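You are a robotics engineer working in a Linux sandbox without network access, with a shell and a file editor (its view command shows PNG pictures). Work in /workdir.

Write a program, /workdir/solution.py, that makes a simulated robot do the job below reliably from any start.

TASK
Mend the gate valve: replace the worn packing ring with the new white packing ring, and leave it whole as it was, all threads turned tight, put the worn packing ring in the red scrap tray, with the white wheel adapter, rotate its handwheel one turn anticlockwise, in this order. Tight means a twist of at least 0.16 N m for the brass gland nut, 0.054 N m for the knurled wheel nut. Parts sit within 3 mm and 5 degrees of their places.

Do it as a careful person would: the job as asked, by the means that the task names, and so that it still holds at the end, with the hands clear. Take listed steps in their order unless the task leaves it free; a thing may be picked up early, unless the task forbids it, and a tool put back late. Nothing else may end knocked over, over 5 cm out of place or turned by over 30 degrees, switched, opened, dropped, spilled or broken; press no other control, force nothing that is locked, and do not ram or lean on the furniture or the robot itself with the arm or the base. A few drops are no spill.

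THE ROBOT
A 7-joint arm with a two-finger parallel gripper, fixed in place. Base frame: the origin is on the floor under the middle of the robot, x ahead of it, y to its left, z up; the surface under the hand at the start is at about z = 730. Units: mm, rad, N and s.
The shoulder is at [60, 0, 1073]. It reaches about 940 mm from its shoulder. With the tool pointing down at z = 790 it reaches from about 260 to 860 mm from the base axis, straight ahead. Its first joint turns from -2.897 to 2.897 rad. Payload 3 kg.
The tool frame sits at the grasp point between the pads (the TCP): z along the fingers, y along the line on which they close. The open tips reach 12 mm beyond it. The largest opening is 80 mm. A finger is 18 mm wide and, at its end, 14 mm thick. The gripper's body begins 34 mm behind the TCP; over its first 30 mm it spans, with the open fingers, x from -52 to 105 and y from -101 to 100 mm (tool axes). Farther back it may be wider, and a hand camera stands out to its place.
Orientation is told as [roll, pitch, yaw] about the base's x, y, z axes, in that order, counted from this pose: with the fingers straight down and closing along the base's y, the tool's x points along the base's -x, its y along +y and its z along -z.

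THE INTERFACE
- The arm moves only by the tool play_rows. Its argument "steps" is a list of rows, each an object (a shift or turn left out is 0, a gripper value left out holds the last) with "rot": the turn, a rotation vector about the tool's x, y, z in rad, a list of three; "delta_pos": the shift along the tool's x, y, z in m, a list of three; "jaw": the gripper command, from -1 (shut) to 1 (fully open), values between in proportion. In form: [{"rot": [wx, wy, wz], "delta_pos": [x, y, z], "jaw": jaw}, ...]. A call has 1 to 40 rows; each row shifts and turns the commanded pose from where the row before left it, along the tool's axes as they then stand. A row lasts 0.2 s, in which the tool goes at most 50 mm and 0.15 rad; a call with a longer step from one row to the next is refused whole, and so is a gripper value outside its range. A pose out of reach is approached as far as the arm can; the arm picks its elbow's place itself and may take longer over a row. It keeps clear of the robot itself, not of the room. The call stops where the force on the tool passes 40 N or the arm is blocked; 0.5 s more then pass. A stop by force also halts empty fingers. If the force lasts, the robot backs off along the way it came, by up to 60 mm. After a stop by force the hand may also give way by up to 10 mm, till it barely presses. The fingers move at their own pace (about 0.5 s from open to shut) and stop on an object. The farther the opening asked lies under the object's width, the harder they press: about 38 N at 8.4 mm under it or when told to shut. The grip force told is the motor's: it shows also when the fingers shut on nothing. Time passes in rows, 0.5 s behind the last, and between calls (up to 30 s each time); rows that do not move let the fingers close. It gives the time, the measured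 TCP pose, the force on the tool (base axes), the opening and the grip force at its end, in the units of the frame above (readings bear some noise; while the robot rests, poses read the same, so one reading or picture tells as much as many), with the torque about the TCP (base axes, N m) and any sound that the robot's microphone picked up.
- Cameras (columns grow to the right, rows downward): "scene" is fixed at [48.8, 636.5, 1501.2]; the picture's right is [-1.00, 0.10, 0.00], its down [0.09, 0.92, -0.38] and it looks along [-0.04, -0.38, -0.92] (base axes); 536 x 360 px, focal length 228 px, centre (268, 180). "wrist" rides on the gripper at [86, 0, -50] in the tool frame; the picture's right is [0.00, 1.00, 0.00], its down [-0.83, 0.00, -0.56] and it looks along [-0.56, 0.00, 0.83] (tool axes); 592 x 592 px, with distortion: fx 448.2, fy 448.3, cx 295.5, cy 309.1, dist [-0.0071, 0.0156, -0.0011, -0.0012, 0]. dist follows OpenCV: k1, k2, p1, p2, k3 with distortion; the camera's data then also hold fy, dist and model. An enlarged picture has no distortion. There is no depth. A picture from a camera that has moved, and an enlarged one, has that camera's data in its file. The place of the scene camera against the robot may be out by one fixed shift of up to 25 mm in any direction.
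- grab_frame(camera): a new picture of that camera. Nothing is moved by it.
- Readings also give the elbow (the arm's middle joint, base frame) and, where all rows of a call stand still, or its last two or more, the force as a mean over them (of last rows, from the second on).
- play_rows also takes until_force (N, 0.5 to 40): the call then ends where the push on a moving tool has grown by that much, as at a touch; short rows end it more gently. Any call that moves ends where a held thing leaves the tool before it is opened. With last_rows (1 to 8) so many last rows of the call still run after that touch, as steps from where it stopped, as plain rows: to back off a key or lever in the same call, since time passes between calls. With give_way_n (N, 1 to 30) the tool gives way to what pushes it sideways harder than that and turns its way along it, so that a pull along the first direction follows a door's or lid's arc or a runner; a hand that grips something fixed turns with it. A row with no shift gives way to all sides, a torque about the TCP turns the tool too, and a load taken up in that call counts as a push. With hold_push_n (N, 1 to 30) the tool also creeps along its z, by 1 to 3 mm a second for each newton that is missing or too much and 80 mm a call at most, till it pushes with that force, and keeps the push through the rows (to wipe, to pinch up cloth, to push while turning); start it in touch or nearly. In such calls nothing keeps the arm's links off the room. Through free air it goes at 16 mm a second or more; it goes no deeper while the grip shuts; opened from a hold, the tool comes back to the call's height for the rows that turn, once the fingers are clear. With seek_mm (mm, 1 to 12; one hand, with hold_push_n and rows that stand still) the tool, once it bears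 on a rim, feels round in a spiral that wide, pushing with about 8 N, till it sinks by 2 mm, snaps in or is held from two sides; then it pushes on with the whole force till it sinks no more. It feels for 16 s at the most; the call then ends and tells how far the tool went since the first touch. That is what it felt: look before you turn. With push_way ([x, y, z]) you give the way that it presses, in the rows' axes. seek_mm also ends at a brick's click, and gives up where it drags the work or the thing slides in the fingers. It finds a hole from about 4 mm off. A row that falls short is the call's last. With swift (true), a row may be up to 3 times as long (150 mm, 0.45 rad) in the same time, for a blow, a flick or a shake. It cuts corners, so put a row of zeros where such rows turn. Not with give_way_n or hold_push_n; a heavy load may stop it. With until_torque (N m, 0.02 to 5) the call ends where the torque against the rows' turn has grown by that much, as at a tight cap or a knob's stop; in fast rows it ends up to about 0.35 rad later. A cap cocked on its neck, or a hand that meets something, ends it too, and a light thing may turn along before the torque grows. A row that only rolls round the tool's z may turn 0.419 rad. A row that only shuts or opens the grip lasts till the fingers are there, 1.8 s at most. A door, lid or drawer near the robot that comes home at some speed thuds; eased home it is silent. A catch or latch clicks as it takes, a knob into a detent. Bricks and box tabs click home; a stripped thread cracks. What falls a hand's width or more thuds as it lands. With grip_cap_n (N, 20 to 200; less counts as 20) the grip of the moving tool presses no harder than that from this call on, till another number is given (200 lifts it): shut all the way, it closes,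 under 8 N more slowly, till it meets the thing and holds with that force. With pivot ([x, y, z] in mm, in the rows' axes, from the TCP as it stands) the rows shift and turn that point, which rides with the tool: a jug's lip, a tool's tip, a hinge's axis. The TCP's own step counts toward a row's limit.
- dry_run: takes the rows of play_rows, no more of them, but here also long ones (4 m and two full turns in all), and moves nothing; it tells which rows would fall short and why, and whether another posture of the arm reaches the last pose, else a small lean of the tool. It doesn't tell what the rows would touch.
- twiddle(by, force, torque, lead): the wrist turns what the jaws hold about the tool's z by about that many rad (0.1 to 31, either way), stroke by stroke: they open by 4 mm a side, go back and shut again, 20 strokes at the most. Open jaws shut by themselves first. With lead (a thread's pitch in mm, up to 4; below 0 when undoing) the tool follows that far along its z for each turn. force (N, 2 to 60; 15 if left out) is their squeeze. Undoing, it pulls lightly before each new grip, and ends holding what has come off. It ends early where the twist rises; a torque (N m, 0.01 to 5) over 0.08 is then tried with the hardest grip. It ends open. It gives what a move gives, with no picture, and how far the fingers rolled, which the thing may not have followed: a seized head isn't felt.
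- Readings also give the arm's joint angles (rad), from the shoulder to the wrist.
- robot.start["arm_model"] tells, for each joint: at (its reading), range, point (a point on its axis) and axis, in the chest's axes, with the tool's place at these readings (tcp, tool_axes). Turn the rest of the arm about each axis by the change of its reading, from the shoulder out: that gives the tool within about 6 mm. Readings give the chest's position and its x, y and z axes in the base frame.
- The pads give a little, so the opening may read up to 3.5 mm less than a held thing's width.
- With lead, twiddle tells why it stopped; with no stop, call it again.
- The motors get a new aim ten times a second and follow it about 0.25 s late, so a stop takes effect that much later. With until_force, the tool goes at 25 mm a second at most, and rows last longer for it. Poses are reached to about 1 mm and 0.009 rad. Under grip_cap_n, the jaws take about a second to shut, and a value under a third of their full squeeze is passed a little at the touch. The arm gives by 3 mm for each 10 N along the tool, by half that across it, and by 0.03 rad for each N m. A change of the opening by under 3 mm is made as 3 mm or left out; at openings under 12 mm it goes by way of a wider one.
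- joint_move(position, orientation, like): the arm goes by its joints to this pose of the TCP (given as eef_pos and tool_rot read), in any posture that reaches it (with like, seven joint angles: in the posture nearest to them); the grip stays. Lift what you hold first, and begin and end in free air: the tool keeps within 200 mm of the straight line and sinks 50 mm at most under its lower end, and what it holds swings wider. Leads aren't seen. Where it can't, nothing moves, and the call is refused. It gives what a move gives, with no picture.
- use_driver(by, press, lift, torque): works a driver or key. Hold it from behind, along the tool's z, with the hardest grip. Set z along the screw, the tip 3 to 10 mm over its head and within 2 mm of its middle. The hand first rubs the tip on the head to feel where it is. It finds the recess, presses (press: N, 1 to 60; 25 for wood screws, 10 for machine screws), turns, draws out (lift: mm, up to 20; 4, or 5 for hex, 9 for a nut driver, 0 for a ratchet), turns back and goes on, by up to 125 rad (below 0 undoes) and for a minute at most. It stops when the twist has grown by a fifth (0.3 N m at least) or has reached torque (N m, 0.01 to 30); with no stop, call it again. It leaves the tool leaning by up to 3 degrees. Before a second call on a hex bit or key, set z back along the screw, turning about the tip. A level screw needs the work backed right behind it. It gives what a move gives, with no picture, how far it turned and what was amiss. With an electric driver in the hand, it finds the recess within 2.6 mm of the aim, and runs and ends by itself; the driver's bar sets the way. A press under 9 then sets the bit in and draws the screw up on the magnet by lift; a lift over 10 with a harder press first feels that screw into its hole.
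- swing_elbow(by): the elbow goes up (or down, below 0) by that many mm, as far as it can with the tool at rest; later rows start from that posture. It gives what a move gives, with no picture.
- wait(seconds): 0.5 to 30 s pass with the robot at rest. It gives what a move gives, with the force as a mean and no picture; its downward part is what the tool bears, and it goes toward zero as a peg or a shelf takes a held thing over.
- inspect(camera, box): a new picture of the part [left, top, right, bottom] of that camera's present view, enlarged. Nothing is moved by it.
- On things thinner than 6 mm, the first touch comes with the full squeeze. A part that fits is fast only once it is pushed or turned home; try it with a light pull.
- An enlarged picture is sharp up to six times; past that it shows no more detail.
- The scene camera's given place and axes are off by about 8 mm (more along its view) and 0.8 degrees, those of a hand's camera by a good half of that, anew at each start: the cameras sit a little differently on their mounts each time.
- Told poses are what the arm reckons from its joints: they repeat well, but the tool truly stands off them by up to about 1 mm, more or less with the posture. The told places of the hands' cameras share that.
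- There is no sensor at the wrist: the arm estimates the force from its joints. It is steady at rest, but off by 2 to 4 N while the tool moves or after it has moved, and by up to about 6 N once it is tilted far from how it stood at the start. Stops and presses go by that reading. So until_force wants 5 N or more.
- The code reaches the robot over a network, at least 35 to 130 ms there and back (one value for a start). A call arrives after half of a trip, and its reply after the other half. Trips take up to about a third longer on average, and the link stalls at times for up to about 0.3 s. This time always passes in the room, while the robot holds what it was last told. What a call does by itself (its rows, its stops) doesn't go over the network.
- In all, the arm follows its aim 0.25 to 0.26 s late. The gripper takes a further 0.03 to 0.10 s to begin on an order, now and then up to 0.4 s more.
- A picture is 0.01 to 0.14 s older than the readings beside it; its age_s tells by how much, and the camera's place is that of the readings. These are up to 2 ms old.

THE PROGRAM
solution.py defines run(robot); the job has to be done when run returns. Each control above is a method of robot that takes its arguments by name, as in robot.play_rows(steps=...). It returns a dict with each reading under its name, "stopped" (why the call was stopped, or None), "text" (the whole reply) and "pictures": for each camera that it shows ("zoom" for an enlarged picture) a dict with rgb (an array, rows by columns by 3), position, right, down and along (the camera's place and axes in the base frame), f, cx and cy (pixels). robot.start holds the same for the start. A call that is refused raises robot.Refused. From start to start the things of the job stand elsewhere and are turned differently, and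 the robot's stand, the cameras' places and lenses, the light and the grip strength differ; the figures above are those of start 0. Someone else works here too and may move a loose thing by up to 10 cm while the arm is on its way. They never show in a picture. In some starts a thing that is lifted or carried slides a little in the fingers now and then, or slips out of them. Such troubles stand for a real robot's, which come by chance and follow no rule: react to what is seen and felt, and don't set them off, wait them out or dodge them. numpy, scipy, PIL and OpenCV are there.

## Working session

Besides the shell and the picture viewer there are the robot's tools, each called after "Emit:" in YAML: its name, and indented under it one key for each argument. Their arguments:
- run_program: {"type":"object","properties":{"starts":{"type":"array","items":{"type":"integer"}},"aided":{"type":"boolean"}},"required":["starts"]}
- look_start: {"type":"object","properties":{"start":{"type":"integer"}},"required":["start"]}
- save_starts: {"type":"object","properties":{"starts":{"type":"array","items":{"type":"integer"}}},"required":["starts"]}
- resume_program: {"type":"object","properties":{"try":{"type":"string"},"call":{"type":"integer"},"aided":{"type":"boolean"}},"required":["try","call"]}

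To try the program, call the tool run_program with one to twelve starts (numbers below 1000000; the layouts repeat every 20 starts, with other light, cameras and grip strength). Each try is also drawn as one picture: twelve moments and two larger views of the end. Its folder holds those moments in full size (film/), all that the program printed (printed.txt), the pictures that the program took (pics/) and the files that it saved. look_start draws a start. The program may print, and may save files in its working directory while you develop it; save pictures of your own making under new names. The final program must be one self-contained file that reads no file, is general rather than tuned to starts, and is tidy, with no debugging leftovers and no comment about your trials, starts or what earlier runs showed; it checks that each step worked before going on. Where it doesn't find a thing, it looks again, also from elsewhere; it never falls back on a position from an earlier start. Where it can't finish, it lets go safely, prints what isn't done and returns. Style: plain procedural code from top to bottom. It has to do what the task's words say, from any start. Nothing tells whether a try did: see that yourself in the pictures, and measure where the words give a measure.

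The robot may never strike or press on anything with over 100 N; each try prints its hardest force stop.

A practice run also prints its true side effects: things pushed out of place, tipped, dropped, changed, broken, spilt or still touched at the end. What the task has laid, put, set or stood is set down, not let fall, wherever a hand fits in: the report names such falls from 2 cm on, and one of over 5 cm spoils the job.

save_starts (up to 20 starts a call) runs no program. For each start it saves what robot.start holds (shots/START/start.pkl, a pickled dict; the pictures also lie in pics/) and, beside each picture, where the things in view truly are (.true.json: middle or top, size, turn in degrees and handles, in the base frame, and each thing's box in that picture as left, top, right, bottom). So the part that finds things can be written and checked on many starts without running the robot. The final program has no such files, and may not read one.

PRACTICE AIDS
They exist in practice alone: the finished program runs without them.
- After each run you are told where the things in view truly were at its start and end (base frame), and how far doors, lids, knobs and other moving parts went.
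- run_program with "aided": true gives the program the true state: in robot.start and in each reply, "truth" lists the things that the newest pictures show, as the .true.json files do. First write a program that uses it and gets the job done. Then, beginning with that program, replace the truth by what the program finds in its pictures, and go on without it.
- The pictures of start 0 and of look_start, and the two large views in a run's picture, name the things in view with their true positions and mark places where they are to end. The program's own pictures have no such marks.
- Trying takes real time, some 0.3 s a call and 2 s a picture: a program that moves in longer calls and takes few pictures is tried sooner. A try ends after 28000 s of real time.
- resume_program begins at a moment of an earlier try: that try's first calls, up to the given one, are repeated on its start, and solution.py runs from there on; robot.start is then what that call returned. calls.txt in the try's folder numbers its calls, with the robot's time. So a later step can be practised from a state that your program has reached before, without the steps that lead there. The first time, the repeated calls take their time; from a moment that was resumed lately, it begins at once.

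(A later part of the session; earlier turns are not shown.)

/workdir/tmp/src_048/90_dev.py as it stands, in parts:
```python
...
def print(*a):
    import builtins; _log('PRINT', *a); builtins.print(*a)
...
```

Emit:
run_program:
  starts: [80,81,82,83,84,85,86,87,88,89,90,91]
  aided: false

```text
start 80: the program ran to its end; ended at 976 s after 703 calls; force stops 0; side effects: none; picture: runs/049_start80/film.png
truly, at the start (base frame, mm): brass gland nut middle [364.0, 407.0, 824.0], turned -45.0 degrees; red practice handwheel middle [364.0, 407.0, 855.0], turned -45.0 degrees; knurled wheel nut middle [364.0, 407.0, 866.0], turned -45.0 degrees; red scrap tray top [324.0, 624.0, 734.0], turned 4.0 degrees; white wheel adapter middle [579.0, 438.0, 760.0], turned 123.0 degrees; brass valve stem middle [364.0, 407.0, 839.0], turned to -0.0 degrees (shut 0.0, open 1440.0); red scrap tray middle [324.0, 624.0, 743.0], turned 4.0 degrees; leaflet middle [580.0, 699.0, 863.0], turned -52.0 degrees
truly, at the end (base frame, mm): brass gland nut middle [364.0, 407.0, 824.0], turned 174.0 degrees; red practice handwheel middle [364.0, 407.0, 855.0], turned -45.0 degrees; knurled wheel nut middle [364.0, 407.0, 866.0], turned 179.0 degrees; red scrap tray top [324.0, 624.0, 734.0], turned 4.0 degrees; white wheel adapter middle [579.0, 438.0, 760.0], turned 123.0 degrees; leaflet middle [580.0, 699.0, 863.0], turned -52.0 degrees; red scrap tray middle [324.0, 624.0, 743.0], turned 4.0 degrees
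truly, parts that move: brass valve stem turns from 0 (shut) to 1440 (open) degrees: -0 at the start, -0 to 359.6 on the way, 359.6 at the end
The job is done.

start 81: the program ran to its end; ended at 1050 s after 746 calls; force stops 0; side effects: none; picture: runs/049_start81/film.png
truly, at the start (base frame, mm): white packing ring middle [465.0, 350.0, 748.0], turned -90.0 degrees; brass gland nut middle [445.0, 80.0, 824.0], turned -90.0 degrees; red practice handwheel middle [445.0, 80.0, 855.0], turned -90.0 degrees; knurled wheel nut middle [445.0, 80.0, 866.0], turned -90.0 degrees; red scrap tray top [576.0, 210.0, 734.0], turned 145.0 degrees; white wheel adapter middle [545.0, 11.0, 760.0], turned 108.0 degrees; brass valve stem middle [445.0, 80.0, 839.0], turned to -0.0 degrees (shut 0.0, open 1440.0); red scrap tray middle [576.0, 210.0, 743.0], turned 145.0 degrees; leaflet middle [787.0, 172.0, 863.0], turned -98.0 degrees
truly, at the end (base frame, mm): brass gland nut middle [445.0, 80.0, 824.0], turned 127.0 degrees; red practice handwheel middle [445.0, 80.0, 855.0], turned -91.0 degrees; white wheel adapter middle [546.0, 11.0, 760.0], turned 109.0 degrees; red scrap tray middle [576.0, 210.0, 743.0], turned 145.0 degrees; leaflet middle [787.0, 172.0, 863.0], turned -98.0 degrees
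truly, parts that move: brass valve stem turns from 0 (shut) to 1440 (open) degrees: -0 at the start, -0 to 359.5 on the way, 359.5 at the end; blue kit box inner wall turns from 90 (shut) to 0 (open) degrees: 0 at the start, 0 to 0 on the way, 0 at the end; blue kit box wall top turns from 90 (shut) to 0 (open) degrees: 0 at the start, 0 to 0 on the way, 0 at the end
The job is done.

start 82: the program ran to its end; ended at 1195 s after 853 calls; force stops 1, the hardest at 40 N; side effects: none; picture: runs/049_start82/film.png
truly, at the start (base frame, mm): white packing ring middle [187.0, 753.0, 748.0], turned -45.0 degrees; brass gland nut middle [364.0, 548.0, 824.0], turned -45.0 degrees; red practice handwheel middle [364.0, 548.0, 855.0], turned -45.0 degrees; knurled wheel nut middle [364.0, 548.0, 866.0], turned -45.0 degrees; red scrap tray top [155.0, 586.0, 734.0], turned 147.0 degrees; white wheel adapter middle [597.0, 516.0, 760.0], turned 27.0 degrees; brass valve stem middle [364.0, 548.0, 839.0], turned to -0.0 degrees (shut 0.0, open 1440.0); red scrap tray middle [155.0, 586.0, 743.0], turned 147.0 degrees
truly, at the end (base frame, mm): red practice handwheel middle [364.0, 548.0, 855.0], turned -45.0 degrees; knurled wheel nut middle [364.0, 548.0, 866.0], turned 136.0 degrees; red scrap tray top [155.0, 586.0, 734.0], turned 147.0 degrees; white wheel adapter middle [597.0, 515.0, 760.0], turned 27.0 degrees; leaflet middle [554.0, 842.0, 863.0], turned -56.0 degrees
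truly, parts that move: brass valve stem turns from 0 (shut) to 1440 (open) degrees: -0 at the start, -0 to 360.4 on the way, 360.4 at the end; blue kit box inner wall turns from 90 (shut) to 0 (open) degrees: 0 at the start, 0 to 0 on the way, 0 at the end; blue kit box wall top turns from 90 (shut) to 0 (open) degrees: 0 at the start, 0 to 0 on the way, 0 at the end; blue kit box right front ear turns from 90 (shut) to 0 (open) degrees: 0 at the start, 0 to 0 on the way, 0 at the end; blue kit box front wall turns from 90 (shut) to 0 (open) degrees: -0 at the start, -0 to -0 on the way, -0 at the end
Trouble with 'take the wheel nut off': the wheel nut slipped out of the fingers.
Trouble with 'put the new packing ring on': the new packing ring slipped out of the fingers.
Trouble with 'put the new packing ring on': the hand met something on its way to the new packing ring.
Trouble with 'put the new packing ring on': the hand met something on its way to the new packing ring.
Trouble with 'put the new packing ring on': the hand met something on its way to the new packing ring.
Trouble with 'put the new packing ring on': the hand met something on its way to the new packing ring.
Trouble with 'put the new packing ring on': the hand met something on its way to the new packing ring.
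The job is done.

start 83: the program ran to its end; ended at 3813 s after 1778 calls; force stops 0; side effects: none; picture: runs/049_start83/film.png
truly, at the start (base frame, mm): white packing ring middle [465.0, 250.0, 748.0], turned -90.0 degrees; brass gland nut middle [445.0, -20.0, 824.0], turned -90.0 degrees; red practice handwheel middle [445.0, -20.0, 855.0], turned -90.0 degrees; knurled wheel nut middle [445.0, -20.0, 866.0], turned -90.0 degrees; red scrap tray top [617.0, 47.0, 734.0], turned 130.0 degrees; white wheel adapter middle [583.0, -197.0, 760.0], turned -97.0 degrees; red scrap tray middle [617.0, 47.0, 743.0], turned 130.0 degrees
truly, at the end (base frame, mm): brass gland nut middle [400.0, -280.0, 743.0], turned 111.0 degrees; red practice handwheel middle [341.0, 256.0, 735.0], turned -18.0 degrees; knurled wheel nut middle [330.0, -240.0, 737.0], turned -50.0 degrees; red scrap tray top [617.0, 47.0, 734.0], turned 130.0 degrees; white wheel adapter middle [583.0, -197.0, 760.0], turned -97.0 degrees
truly, parts that move: brass valve stem turns from 0 (shut) to 1440 (open) degrees: -0 at the start, -0 to 0.1 on the way, 0.1 at the end; blue kit box inner wall turns from 90 (shut) to 0 (open) degrees: 0 at the start, 0 to 0 on the way, 0 at the end
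Trouble with 'take the gland ring off': the hand met something while setting the gland ring down.
While recovering: the hand met something while setting the gland ring down.
Trouble with 'take the worn packing ring off': the worn packing ring is nowhere to be seen.
Trouble with 'take the worn packing ring off': the worn packing ring is nowhere to be seen.
Trouble with 'take the worn packing ring off': the worn packing ring is nowhere to be seen.
Trouble with 'take the worn packing ring off': the worn packing ring is nowhere to be seen.
Trouble with 'take the worn packing ring off': the worn packing ring is nowhere to be seen.
Trouble with 'take the worn packing ring off': the worn packing ring is nowhere to be seen.
Trouble with 'take the worn packing ring off': the arm fell short of its aim (out of reach).
Trouble with 'take the worn packing ring off': the worn packing ring is nowhere to be seen.
Not done: take the worn packing ring off; put the new packing ring on; put the gland ring on; put the gland nut on; put the handwheel on; put the wheel nut on; put the worn packing ring in the scrap tray; turn the handwheel; put the wheel adapter back.

start 84: the program ran to its end; ended at 1080 s after 775 calls; force stops 1, the hardest at 40 N; side effects: none; picture: runs/049_start84/film.png
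truly, at the start (base frame, mm): brass gland nut middle [400.0, 513.0, 824.0], turned -45.0 degrees; red practice handwheel middle [400.0, 513.0, 855.0], turned -45.0 degrees; red scrap tray top [262.0, 830.0, 734.0], turned 122.0 degrees; white wheel adapter middle [599.0, 523.0, 760.0], turned 27.0 degrees
truly, at the end (base frame, mm): brass gland nut middle [400.0, 513.0, 824.0], turned 4.0 degrees; red practice handwheel middle [400.0, 513.0, 855.0], turned -46.0 degrees; white wheel adapter middle [597.0, 523.0, 760.0], turned 27.0 degrees; leaflet middle [679.0, 736.0, 863.0], turned -49.0 degrees
truly, parts that move: brass valve stem turns from 0 (shut) to 1440 (open) degrees: -0 at the start, -0 to 359.3 on the way, 359.3 at the end
Trouble with 'take the worn packing ring off': the arm fell short of its aim (out of reach).
The job is done.

start 85: the program ran to its end; ended at 1066 s after 754 calls; force stops 0; side effects: none; picture: runs/049_start85/film.png
truly, at the start (base frame, mm): white packing ring middle [152.0, 647.0, 748.0], turned -45.0 degrees; brass gland nut middle [329.0, 442.0, 824.0], turned -45.0 degrees; red practice handwheel middle [329.0, 442.0, 855.0], turned -45.0 degrees; knurled wheel nut middle [329.0, 442.0, 866.0], turned -45.0 degrees; red scrap tray top [347.0, 653.0, 734.0], turned 100.0 degrees; white wheel adapter middle [584.0, 386.0, 760.0], turned -98.0 degrees
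truly, at the end (base frame, mm): brass gland nut middle [329.0, 442.0, 824.0], turned 179.0 degrees; red practice handwheel middle [329.0, 442.0, 855.0], turned -45.0 degrees; red scrap tray top [347.0, 653.0, 734.0], turned 100.0 degrees; white wheel adapter middle [585.0, 386.0, 760.0], turned -98.0 degrees; leaflet middle [574.0, 723.0, 863.0], turned -48.0 degrees; red scrap tray middle [347.0, 653.0, 743.0], turned 100.0 degrees; yellow ring carton middle [760.0, 39.0, 739.0], turned 35.0 degrees
truly, parts that move: brass valve stem turns from 0 (shut) to 1440 (open) degrees: -0 at the start, -0 to 359.8 on the way, 359.8 at the end; blue kit box inner wall turns from 90 (shut) to 0 (open) degrees: 0 at the start, 0 to 0 on the way, 0 at the end
Trouble with 'put the wheel nut on': the grip on the wheel nut missed.
The job is done.

start 86: the program ran to its end; ended at 981 s after 709 calls; force stops 0; side effects: none; picture: runs/049_start86/film.png
truly, at the start (base frame, mm): white packing ring middle [117.0, 753.0, 748.0], turned -45.0 degrees; red practice handwheel middle [293.0, 548.0, 855.0], turned -45.0 degrees; knurled wheel nut middle [293.0, 548.0, 866.0], turned -45.0 degrees; red scrap tray top [359.0, 687.0, 734.0], turned -78.0 degrees; white wheel adapter middle [456.0, 588.0, 760.0], turned 121.0 degrees
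truly, at the end (base frame, mm): red practice handwheel middle [293.0, 548.0, 855.0], turned -44.0 degrees; knurled wheel nut middle [293.0, 548.0, 866.0], turned 77.0 degrees; worn packing ring middle [358.0, 687.0, 738.0], turned -45.0 degrees; red scrap tray top [359.0, 687.0, 734.0], turned -78.0 degrees; white wheel adapter middle [458.0, 588.0, 760.0], turned 122.0 degrees; red scrap tray middle [359.0, 687.0, 743.0], turned -78.0 degrees; leaflet middle [596.0, 777.0, 863.0], turned -46.0 degrees
truly, parts that move: brass valve stem turns from 0 (shut) to 1440 (open) degrees: -0 at the start, -0 to 361 on the way, 361 at the end
Trouble with 'take the wheel nut off': the wheel nut slipped out of the fingers.
The job is done.

start 87: the program ran to its end; ended at 1040 s after 735 calls; force stops 0; side effects: none; picture: runs/049_start87/film.png
truly, at the start (base frame, mm): brass gland nut middle [364.0, 477.0, 824.0], turned -45.0 degrees; red practice handwheel middle [364.0, 477.0, 855.0], turned -45.0 degrees; knurled wheel nut middle [364.0, 477.0, 866.0], turned -45.0 degrees; red scrap tray top [410.0, 658.0, 734.0], turned -81.0 degrees; white wheel adapter middle [578.0, 357.0, 760.0], turned 130.0 degrees; red scrap tray middle [410.0, 658.0, 743.0], turned -81.0 degrees
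truly, at the end (base frame, mm): red practice handwheel middle [364.0, 477.0, 855.0], turned -46.0 degrees; white wheel adapter middle [580.0, 357.0, 760.0], turned 129.0 degrees; red scrap tray middle [410.0, 658.0, 743.0], turned -81.0 degrees; yellow ring carton middle [795.0, 74.0, 739.0], turned 35.0 degrees; leaflet middle [599.0, 750.0, 863.0], turned -47.0 degrees
truly, parts that move: brass valve stem turns from 0 (shut) to 1440 (open) degrees: -0 at the start, -0 to 358.7 on the way, 358.7 at the end
The job is done.

start 88: the program ran to its end; ended at 966 s after 714 calls; force stops 0; side effects: none; picture: runs/049_start88/film.png
truly, at the start (base frame, mm): white packing ring middle [187.0, 612.0, 748.0], turned -45.0 degrees; brass gland nut middle [364.0, 407.0, 824.0], turned -45.0 degrees; red practice handwheel middle [364.0, 407.0, 855.0], turned -45.0 degrees; knurled wheel nut middle [364.0, 407.0, 866.0], turned -45.0 degrees; red scrap tray top [393.0, 606.0, 734.0], turned -10.0 degrees; white wheel adapter middle [534.0, 508.0, 760.0], turned 17.0 degrees
truly, at the end (base frame, mm): red practice handwheel middle [364.0, 407.0, 855.0], turned -45.0 degrees; knurled wheel nut middle [364.0, 407.0, 866.0], turned -1.0 degrees; red scrap tray top [393.0, 606.0, 734.0], turned -10.0 degrees; white wheel adapter middle [533.0, 508.0, 760.0], turned 17.0 degrees; leaflet middle [632.0, 661.0, 863.0], turned -48.0 degrees; red scrap tray middle [393.0, 606.0, 743.0], turned -10.0 degrees
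truly, parts that move: brass valve stem turns from 0 (shut) to 1440 (open) degrees: -0 at the start, -0 to 360.2 on the way, 360.2 at the end; blue kit box inner wall turns from 90 (shut) to 0 (open) degrees: 0 at the start, 0 to 0 on the way, 0 at the end
The job is done.

start 89: the program ran to its end; ended at 958 s after 688 calls; force stops 1, the hardest at 40 N; side effects: none; picture: runs/049_start89/film.png
truly, at the start (base frame, mm): brass gland nut middle [364.0, 336.0, 824.0], turned -45.0 degrees; red practice handwheel middle [364.0, 336.0, 855.0], turned -45.0 degrees; knurled wheel nut middle [364.0, 336.0, 866.0], turned -45.0 degrees; red scrap tray top [341.0, 548.0, 734.0], turned 3.0 degrees; white wheel adapter middle [607.0, 140.0, 760.0], turned 6.0 degrees
truly, at the end (base frame, mm): brass gland nut middle [364.0, 336.0, 824.0], turned 156.0 degrees; red practice handwheel middle [364.0, 336.0, 855.0], turned -46.0 degrees; knurled wheel nut middle [364.0, 336.0, 866.0], turned 152.0 degrees; worn packing ring middle [340.0, 548.0, 738.0], turned -2.0 degrees; red scrap tray top [341.0, 548.0, 734.0], turned 3.0 degrees; white wheel adapter middle [605.0, 140.0, 760.0], turned 7.0 degrees; yellow ring carton middle [796.0, -67.0, 739.0], turned 35.0 degrees; leaflet middle [671.0, 532.0, 863.0], turned -53.0 degrees; blue kit box inner wall middle [882.0, -125.0, 731.0], turned to 0.0 degrees (shut 90.0, open 0.0); blue kit box wall top middle [897.0, -140.0, 731.0], turned to 0.0 degrees (shut 90.0, open 0.0)
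truly, parts that move: brass valve stem turns from 0 (shut) to 1440 (open) degrees: -0 at the start, -0 to 358.4 on the way, 358.4 at the end; blue kit box inner wall turns from 90 (shut) to 0 (open) degrees: 0 at the start, 0 to 0 on the way, 0 at the end; blue kit box wall top turns from 90 (shut) to 0 (open) degrees: 0 at the start, 0 to 0 on the way, 0 at the end; blue kit box front wall turns from 90 (shut) to 0 (open) degrees: -0 at the start, -0 to -0 on the way, -0 at the end; blue kit box right front ear turns from 90 (shut) to 0 (open) degrees: 0 at the start, 0 to 0 on the way, 0 at the end; blue kit box left front ear turns from 90 (shut) to 0 (open) degrees: 0 at the start, 0 to 0 on the way, 0 at the end
The job is done.

start 90: the program ran to its end; ended at 1048 s after 767 calls; force stops 1, the hardest at 40 N; side effects: none; picture: runs/049_start90/film.png
truly, at the start (base frame, mm): brass gland nut middle [329.0, 371.0, 824.0], turned -45.0 degrees; red practice handwheel middle [329.0, 371.0, 855.0], turned -45.0 degrees; knurled wheel nut middle [329.0, 371.0, 866.0], turned -45.0 degrees; red scrap tray top [261.0, 649.0, 734.0], turned -107.0 degrees; white wheel adapter middle [376.0, 506.0, 760.0], turned 100.0 degrees; brass valve stem middle [329.0, 371.0, 839.0], turned to -0.0 degrees (shut 0.0, open 1440.0); leaflet middle [597.0, 625.0, 863.0], turned -49.0 degrees
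truly, at the end (base frame, mm): worn packing ring middle [261.0, 649.0, 738.0], turned -71.0 degrees; red scrap tray top [261.0, 649.0, 734.0], turned -107.0 degrees; white wheel adapter middle [376.0, 506.0, 760.0], turned 100.0 degrees; red scrap tray middle [261.0, 649.0, 743.0], turned -107.0 degrees; leaflet middle [597.0, 625.0, 863.0], turned -49.0 degrees
truly, parts that move: brass valve stem turns from 0 (shut) to 1440 (open) degrees: -0 at the start, -0 to 355.3 on the way, 355.3 at the end
Trouble with 'take the handwheel off': the handwheel slipped out of the fingers.
Trouble with 'put the worn packing ring in the scrap tray': the worn packing ring slipped out of the fingers.
The job is done.

start 91: the program ran to its end; ended at 1059 s after 725 calls; force stops 1, the hardest at 40 N; side effects: none; picture: runs/049_start91/film.png
truly, at the start (base frame, mm): red practice handwheel middle [258.0, 442.0, 855.0], turned -45.0 degrees; knurled wheel nut middle [258.0, 442.0, 866.0], turned -45.0 degrees; red scrap tray top [206.0, 643.0, 734.0], turned 129.0 degrees; white wheel adapter middle [563.0, 330.0, 760.0], turned 152.0 degrees
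truly, at the end (base frame, mm): red practice handwheel middle [258.0, 442.0, 855.0], turned -45.0 degrees; red scrap tray top [206.0, 643.0, 734.0], turned 129.0 degrees; white wheel adapter middle [563.0, 330.0, 760.0], turned 151.0 degrees; leaflet middle [477.0, 636.0, 863.0], turned -46.0 degrees; yellow ring carton middle [689.0, 39.0, 739.0], turned 35.0 degrees; blue kit box inner wall middle [775.0, -19.0, 731.0], turned to 0.0 degrees (shut 90.0, open 0.0)
truly, parts that move: brass valve stem turns from 0 (shut) to 1440 (open) degrees: -0 at the start, -0 to 360.3 on the way, 360.3 at the end; blue kit box inner wall turns from 90 (shut) to 0 (open) degrees: 0 at the start, 0 to 0 on the way, 0 at the end; blue kit box wall top turns from 90 (shut) to 0 (open) degrees: 0 at the start, 0 to 0 on the way, 0 at the end; blue kit box front wall turns from 90 (shut) to 0 (open) degrees: -0 at the start, -0 to -0 on the way, -0 at the end; blue kit box right front ear turns from 90 (shut) to 0 (open) degrees: 0 at the start, 0 to 0 on the way, 0 at the end; blue kit box left front ear turns from 90 (shut) to 0 (open) degrees: 0 at the start, 0 to 0 on the way, 0 at the end
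The job is done.
```

View /workdir/runs/049_start83/film.png

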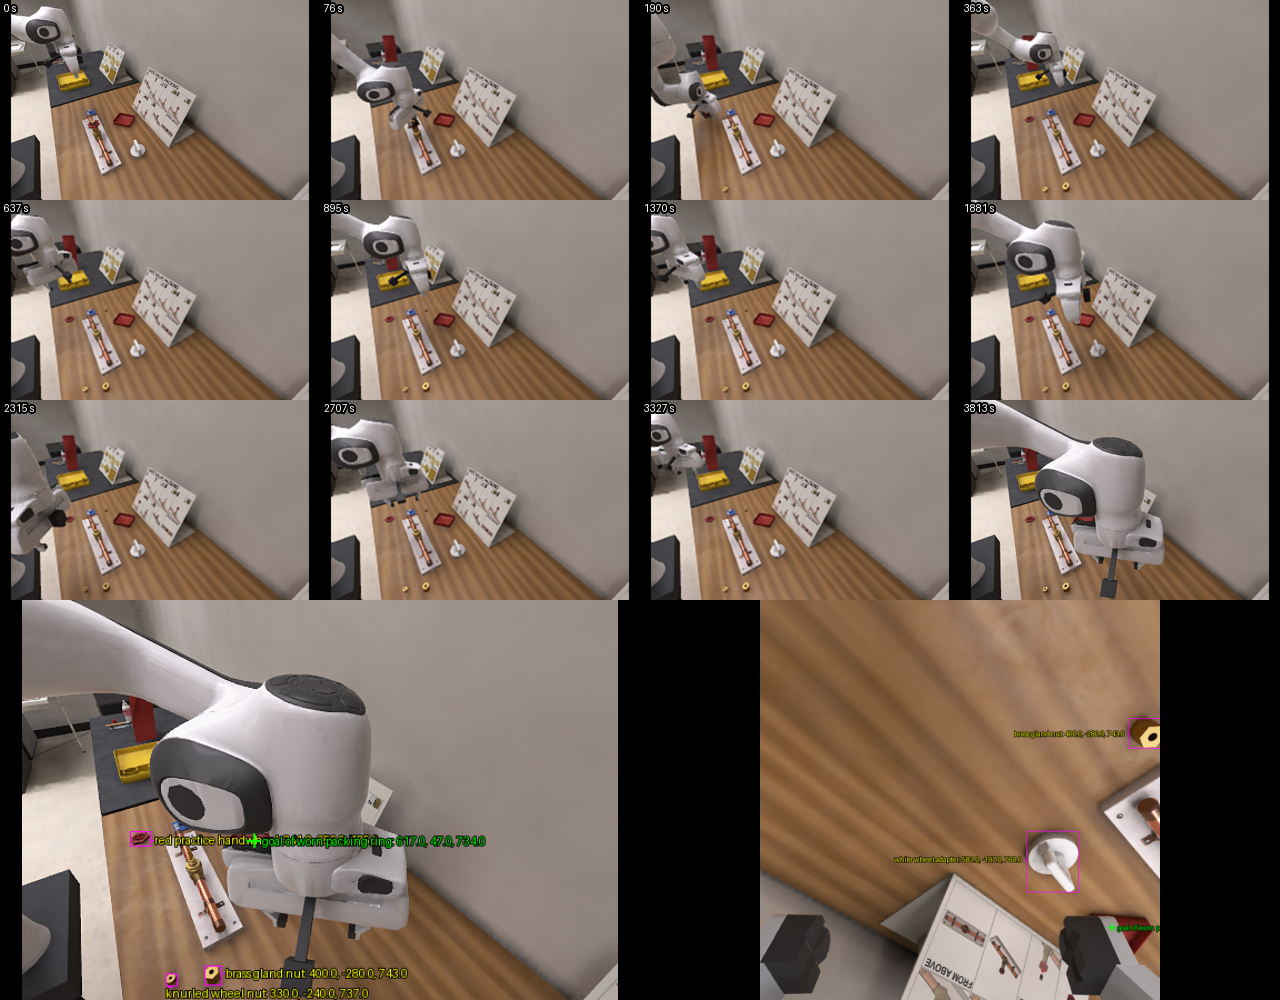

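```bash
cd /workdir; ls runs/049_start83 runs/049_start83/film; ls runs/049_start83/pics | wc -l; sed -n 1,5p runs/049_start83/calls.txt | cut -c1-300
```

```text
runs/049_start83:
calls.txt
film
film.png
pics
printed.txt
solution.py

runs/049_start83/film:
00_0s.png
01_76s.png
02_190s.png
03_363s.png
04_637s.png
05_895s.png
06_1370s.png
07_1881s.png
08_2315s.png
09_2707s.png
10_3327s.png
11_3813s.png
2576
1 1.5 s play_rows
2 1.5 s grab_frame
3 1.7 s inspect
4 4.3 s play_rows
5 4.4 s grab_frame
```

```bash
cd /workdir && awk '$2>270 && $2<470' runs/049_start83/calls.txt | awk '{printf "%s:%s:%s  ", $1,$2,$4} END{print ""}'; ls runs/049_start83/pics | sed -n '1,12p'; ls runs/049_start83/pics | grep png | sed -n '60,140p' | tr '\n' ' '
```

```text
234:270.7:play_rows  235:271.5:play_rows  236:272.2:play_rows  237:273.2:play_rows  238:275.7:play_rows  239:276.5:play_rows  240:280.0:play_rows  241:280.1:inspect  242:281.7:play_rows  243:283.9:play_rows  244:288.4:play_rows  245:288.5:grab_frame  246:290.4:play_rows  247:291.2:play_rows  248:291.9:play_rows  249:292.7:play_rows  250:293.4:play_rows  251:293.5:inspect  252:294.7:play_rows  253:295.5:play_rows  254:296.2:play_rows  255:297.0:play_rows  256:297.7:play_rows  257:299.5:play_rows  258:302.3:play_rows  259:303.6:wait  260:304.6:play_rows  261:305.9:play_rows  262:307.5:play_rows  263:310.0:play_rows  264:310.0:inspect  265:312.1:play_rows  266:312.8:play_rows  267:314.4:play_rows  268:315.3:play_rows  269:316.0:play_rows  270:316.8:play_rows  271:317.6:play_rows  272:318.9:play_rows  273:319.6:play_rows  274:320.4:play_rows  275:321.1:play_rows  276:321.9:play_rows  277:323.4:play_rows  278:326.6:play_rows  279:326.6:inspect  280:328.4:play_rows  281:329.5:play_rows  282:331.7:play_rows  283:331.7:grab_frame  284:333.7:play_rows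  285:334.5:play_rows  286:335.2:play_rows  287:336.0:play_rows  288:336.7:play_rows  289:336.8:inspect  290:338.0:play_rows  291:338.7:play_rows  292:339.5:play_rows  293:340.2:play_rows  294:340.9:play_rows  295:343.0:play_rows  296:344.4:wait  297:345.7:play_rows  298:347.4:play_rows  299:348.6:play_rows  300:348.6:grab_frame  301:350.6:play_rows  302:351.4:play_rows  303:351.4:inspect  304:352.5:play_rows  305:353.3:play_rows  306:354.1:play_rows  307:354.8:play_rows  308:355.6:play_rows  309:357.6:play_rows  310:358.9:wait  311:360.2:play_rows  312:362.0:play_rows  313:363.1:play_rows  314:363.1:grab_frame  315:365.1:play_rows  316:365.9:play_rows  317:365.9:inspect  318:367.1:play_rows  319:367.9:play_rows  320:368.6:play_rows  321:369.4:play_rows  322:370.1:play_rows  323:371.9:play_rows  324:373.4:play_rows  325:374.7:wait  326:375.7:play_rows  327:377.1:play_rows  328:378.8:play_rows  329:379.9:play_rows  330:381.3:play_rows  331:381.3:inspect  332:381.9:inspect  333:384.6:play_rows  334:384.6:inspect  335:385.1:inspect  336:387.6:play_rows  337:387.6:inspect  338:388.1:inspect  339:390.8:play_rows  340:390.9:inspect  341:391.3:inspect  342:395.9:play_rows  343:396.0:inspect  344:396.4:inspect  345:399.2:play_rows  346:399.2:inspect  347:399.8:inspect  348:400.9:inspect  349:402.0:inspect  350:402.9:inspect  351:409.0:inspect  352:410.4:inspect  353:411.7:inspect  354:413.2:inspect  355:417.5:play_rows  356:417.5:inspect  357:418.1:inspect  358:419.1:inspect  359:420.1:inspect  360:421.1:inspect  361:426.9:inspect  362:428.3:inspect  363:429.6:inspect  364:430.8:inspect  365:434.9:play_rows  366:435.0:inspect  367:435.4:inspect  368:436.4:inspect  369:441.1:inspect  370:442.4:inspect  371:443.7:inspect  372:445.1:inspect  373:447.8:play_rows  374:447.9:inspect  375:448.5:inspect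  376:449.4:inspect  377:450.4:inspect  378:451.4:inspect  379:458.0:inspect  380:459.6:inspect  381:461.1:inspect  382:462.6:inspect  383:465.9:play_rows  384:466.9:swing_elbow  385:466.9:inspect  386:467.9:swing_elbow  387:468.4:inspect  388:469.4:inspect  
000_scene.json
000_scene.png
000_wrist.json
000_wrist.png
002_wrist.json
002_wrist.png
003_zoom.json
003_zoom.png
005_wrist.json
005_wrist.png
008_wrist.json
008_wrist.png
1036_zoom.png 1037_zoom.png 1038_zoom.png 1039_zoom.png 1040_zoom.png 1041_zoom.png 1042_zoom.png 1043_zoom.png 1044_zoom.png 1046_zoom.png 1047_zoom.png 1048_zoom.png 1049_zoom.png 1050_zoom.png 1051_zoom.png 1052_zoom.png 1053_zoom.png 1055_zoom.png 1056_zoom.png 1059_zoom.png 1060_zoom.png 1061_zoom.png 1062_zoom.png 1063_zoom.png 1064_zoom.png 1066_zoom.png 1067_zoom.png 1069_zoom.png 1070_zoom.png 1071_zoom.png 1072_zoom.png 1073_zoom.png 1074_zoom.png 1075_zoom.png 1076_zoom.png 1077_zoom.png 1079_zoom.png 1081_zoom.png 1082_zoom.png 1083_zoom.png 1084_zoom.png 1085_zoom.png 1086_zoom.png 1088_zoom.png 1090_zoom.png 1091_zoom.png 1092_zoom.png 1093_zoom.png 1094_zoom.png 1096_zoom.png 1097_zoom.png 1098_zoom.png 1100_zoom.png 1101_zoom.png 1102_zoom.png 1103_zoom.png 1104_zoom.png 1105_zoom.png 1106_zoom.png 1107_zoom.png 1108_zoom.png 1110_zoom.png 1111_zoom.png 1112_zoom.png 1113_zoom.png 1114_zoom.png 1115_zoom.png 1116_zoom.png 1117_zoom.png 1118_zoom.png 1120_zoom.png 1121_zoom.png 1122_zoom.png 1123_zoom.png 1124_zoom.png 1125_zoom.png 1126_zoom.png 1127_zoom.png 1128_zoom.png 1130_zoom.png 1131_zoom.png 
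```

```bash
cd /workdir && cat > tmp/sheet.py <<'E'
import sys,glob,os,re
from PIL import Image,ImageDraw
run,lo,hi,out=sys.argv[1],int(sys.argv[2]),int(sys.argv[3]),sys.argv[4]
S=int(sys.argv[5]) if len(sys.argv)>5 else 300
fs=[(int(os.path.basename(f).split('_')[0]),f) for f in glob.glob(f'/workdir/runs/{run}/pics/*.png')]
fs=sorted(x for x in fs if lo<=x[0]<=hi)
cols=max(1,1500//S); rows=(len(fs)+cols-1)//cols
im=Image.new('RGB',(cols*S,rows*S))
for i,(n,f) in enumerate(fs):
    t=Image.open(f).convert('RGB').resize((S,S),Image.LANCZOS); ImageDraw.Draw(t).text((4,4),str(n),fill=(0,255,0)); im.paste(t,(i%cols*S,i//cols*S))
im.save(out)
print(len(fs))
E
python3 tmp/sheet.py 049_start83 241 346 tmp/s83.png
```

```text
9
```

View /workdir/tmp/s83.png

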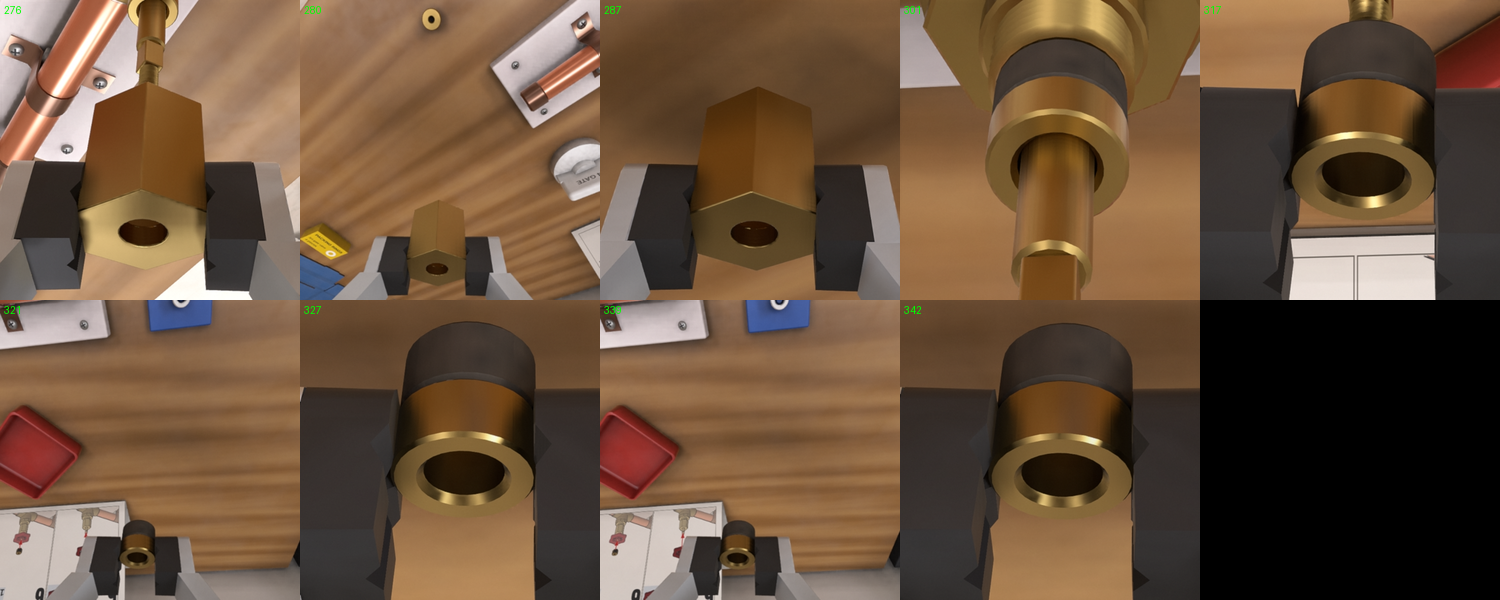

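```bash
cd /workdir && python3 tmp/sheet.py 049_start83 343 405 tmp/s83b.png 250; cat runs/049_start83/pics/301_zoom.json; echo; cat runs/049_start83/pics/317_zoom.json; echo; cat src/90_dev.py | head -80
```

```text
29
{"position": [358.8, -15.5, 950.3], "right": [0.0585, 0.9983, 0.0011], "down": [0.8234, -0.0488, 0.5654], "along": [0.5644, -0.0322, -0.8248], "f": 2705.4, "cx": 401.4, "cy": 193.7, "age_s": 0.099}
{"position": [358.3, -15.4, 936.5], "right": [0.0573, 0.9984, 0.0003], "down": [0.8245, -0.0475, 0.5638], "along": [0.5629, -0.0321, -0.8259], "f": 1823.4, "cx": 421.5, "cy": -468.0, "age_s": 0.111}


# ================================================================ development wrapper
import pickle as _pk, time as _tm, traceback as _tb, base64 as _b64, zlib as _zl
np.set_printoptions(precision=2, suppress=True, linewidth=200)
_TR = []; _KEY = dict(nut='knurled', wheel='handwheel', crown='handwheel', gland='gland nut', collar='gland ring', worn='worn', new='white packing', adapter='adapter', tray='tray')
_T = {}; _L = []; _M = []; _C = [0]
def _log(*a):
    _L.append(f"[{_C[0]}] " + " ".join(str(x) for x in a))
class _Proxy:
    def __init__(s, r): s.r = r; s.Refused = r.Refused; s.start = r.start
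    def __getattr__(s, n):
        f = getattr(s.r, n)
        def call(**k):
            _C[0] += 1; t = _tm.time(); r = f(**k); _T[n] = _T.get(n, 0) + _tm.time() - t
            if n in ('inspect', 'grab_frame'): _TR[:] = r.get('truth') or []
            if n in ('play_rows', 'twiddle', 'wait', 'swing_elbow', 'joint_move') and (r.get('stopped') or r.get('heard') or n in ('twiddle', 'swing_elbow', 'joint_move') or 'grip_cap_n' in k or 'hold_push_n' in k):
                _log('   ', n, {a: b for a, b in k.items() if a != 'steps'}, 't', r['time'], r['eef_pos'], r['tool_rot'], 'F', r['contact_force'], 'Tz', r['ft_torque'][2], 'w', r['width'], r.get('heard') or '', r.get('fingers rolled') or '', r.get('strokes') or '', np.round(r['joint angles'], 1) if n != 'play_rows' else '', 'stop:', (r['stopped'] or '')[:(60 if 'changed by' in (r['stopped'] or '') else 250)])
            return r
        return call
_match, _look, _run, _carry = match, look, run, carry_out
_names = {}
def look(job, points=None):
    v = _look(job, points); v['call'] = _C[0]; v['tcp'] = job.at.copy(); v['truth'] = list(_TR); v['held'] = job.held.name if job.held else None
    return v
def match(view, outline, origin, span, axes=np.eye(3), grain=0.13):
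    t = _tm.time(); r = _match(view, outline, origin, span, axes, grain); n = _names.get(id(outline), '?')
    e = np.degrees(Rotation.from_matrix(r[1]).as_euler('xyz'))
    _log('match', n, 'HELD' if view.get('held') else '', 'score %.2f' % r[2], r[0], 'd', r[0] - origin, 'rpy', e.round(1), 'span', np.array(span)[[0, 2, 3]], '%.1fs' % (_tm.time() - t), *[('TRUE', x['centre'][:2], x.get('foot_top_z'), x.get('yaw'), x.get('tilt')) for x in _TR if _KEY.get(n.split('/')[0], '?') in x['name'] and 'centre' in x], *[('STEM', x['now']) for x in _TR if 'now' in x and n in ('wheel', 'crown')])
    _M.append((n, {k: v for k, v in view.items() if k not in ('rgb', 'shown')}, np.array(origin), np.array(span), axes, r))
    return r
def _wrap(name):
    f = globals()[name]
    def g(job, *a, **k):
        _log(name, *[getattr(x, 'name', x if isinstance(x, (float, int, np.ndarray)) and np.size(x) < 4 else '') for x in a])
        r = f(job, *a, **k)
        if name == 'solve_mount': _L.pop(); _log('mount', job.mount[:3], job.mount[3:] * 100, job.nut.at, 'err %.2f' % r)
        if name == 'how_it_lies': _log('LIES', r and _names.get(id(r.outline)))
        if name == 'turn_missing': _log('missing deg', np.degrees(r))
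        if name == 'map_bench': _pk.dump((job.cells, job.elbow_room, job.strangers, obstacles(job, job.plate)), open('map.pkl', 'wb'))
        return r
    globals()[name] = g
for _n in ('fetch', 'park', 'search', 'thread_on', 'tighten', 'lift_off', 'set_down', 'solve_mount', 'map_bench', 'recover', 'survey', 'unscrew', 'stroke', 'put_back', 'turn_missing', 'tip_over', 'how_it_lies', 'unwind'):
    _wrap(_n)
_bg = best_grip
def best_grip(job, thing, places, floor, points, leans):
    t = _tm.time(); r = _bg(job, thing, places, floor, points, leans)
    _log('grip', r.at, 'wrist %.2f lean %.2f roll %.2f open %.0f room %.1f' % (wrist_turn(job, r.at, heading(r.axes)), np.arcsin(r.axes[2, 0]), r.axes[2, 1], r.opening, r.room))
    return r
_pp = parking_place
def parking_place(job, thing, lean, room):
    t = _tm.time(); r = _pp(job, thing, lean, room)
    _log('place', r[0], ((r[0] - job.valve) @ job.plate.axes)[:2], 'r %.0f wrist %.2f lean %.2f %.1fs' % (apart(r[0], job.shoulder), wrist_turn(job, *r), lean, _tm.time() - t))
    return r
_rc = recover
def recover(job):
    _log('joints', np.round(job.reading['joint angles'], 2), job.at, job.reading['tool_rot'], job.reading['text'][-200:].replace('\n', ' ') if 'short' in job.reading['text'] else ''); _rc(job)
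def print(*a):
    import builtins; _log('PRINT', *a); builtins.print(*a)
def carry_out(job, name, step, *things):
    _log('STEP', name, 't', job.reading['time'], np.round(job.reading['joint angles'], 1))
    state = {k: v for k, v in vars(job).items() if k not in ('robot', 'reading')}
    state['lens'] = dict(job.lens, rgb=np.zeros_like(job.lens['rgb']))
    open('state_%02d.z' % _C[1], 'wb').write(_zl.compress(_pk.dumps((_C[0], _C[1], state)))); _C[1] += 1
    if _STOP is not None and _C[1] > _STOP: raise SystemError('dev stop')
    return _carry(job, name, step, *things)
def run(robot):
    _L.clear(); _M.clear(); _C[:] = [0, 0]; robot = _Proxy(robot); t = _tm.time()
    try:
        if _STATE:
            _C[0], _C[1], state = _pk.loads(_zl.decompress(_b64.b64decode(_STATE)))
            fresh = describe_things()
            for k, v in fresh.items():
                vars(state[k]).update({a: b for a, b in vars(v).items() if a not in ('at', 'axes', 'mounted', 'home') or a not in vars(state[k])})
            job = SimpleNamespace(robot=robot, **state); job.reading = dict(robot.start); _C[0] += 1
            aim = job.aim, job.aim_axes; note(job, robot.r.wait(seconds=0.5)); job.aim, job.aim_axes = aim
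        else:
            job = begin(robot)
        for k, v in vars(job).items():
            if isinstance(v, SimpleNamespace):
```

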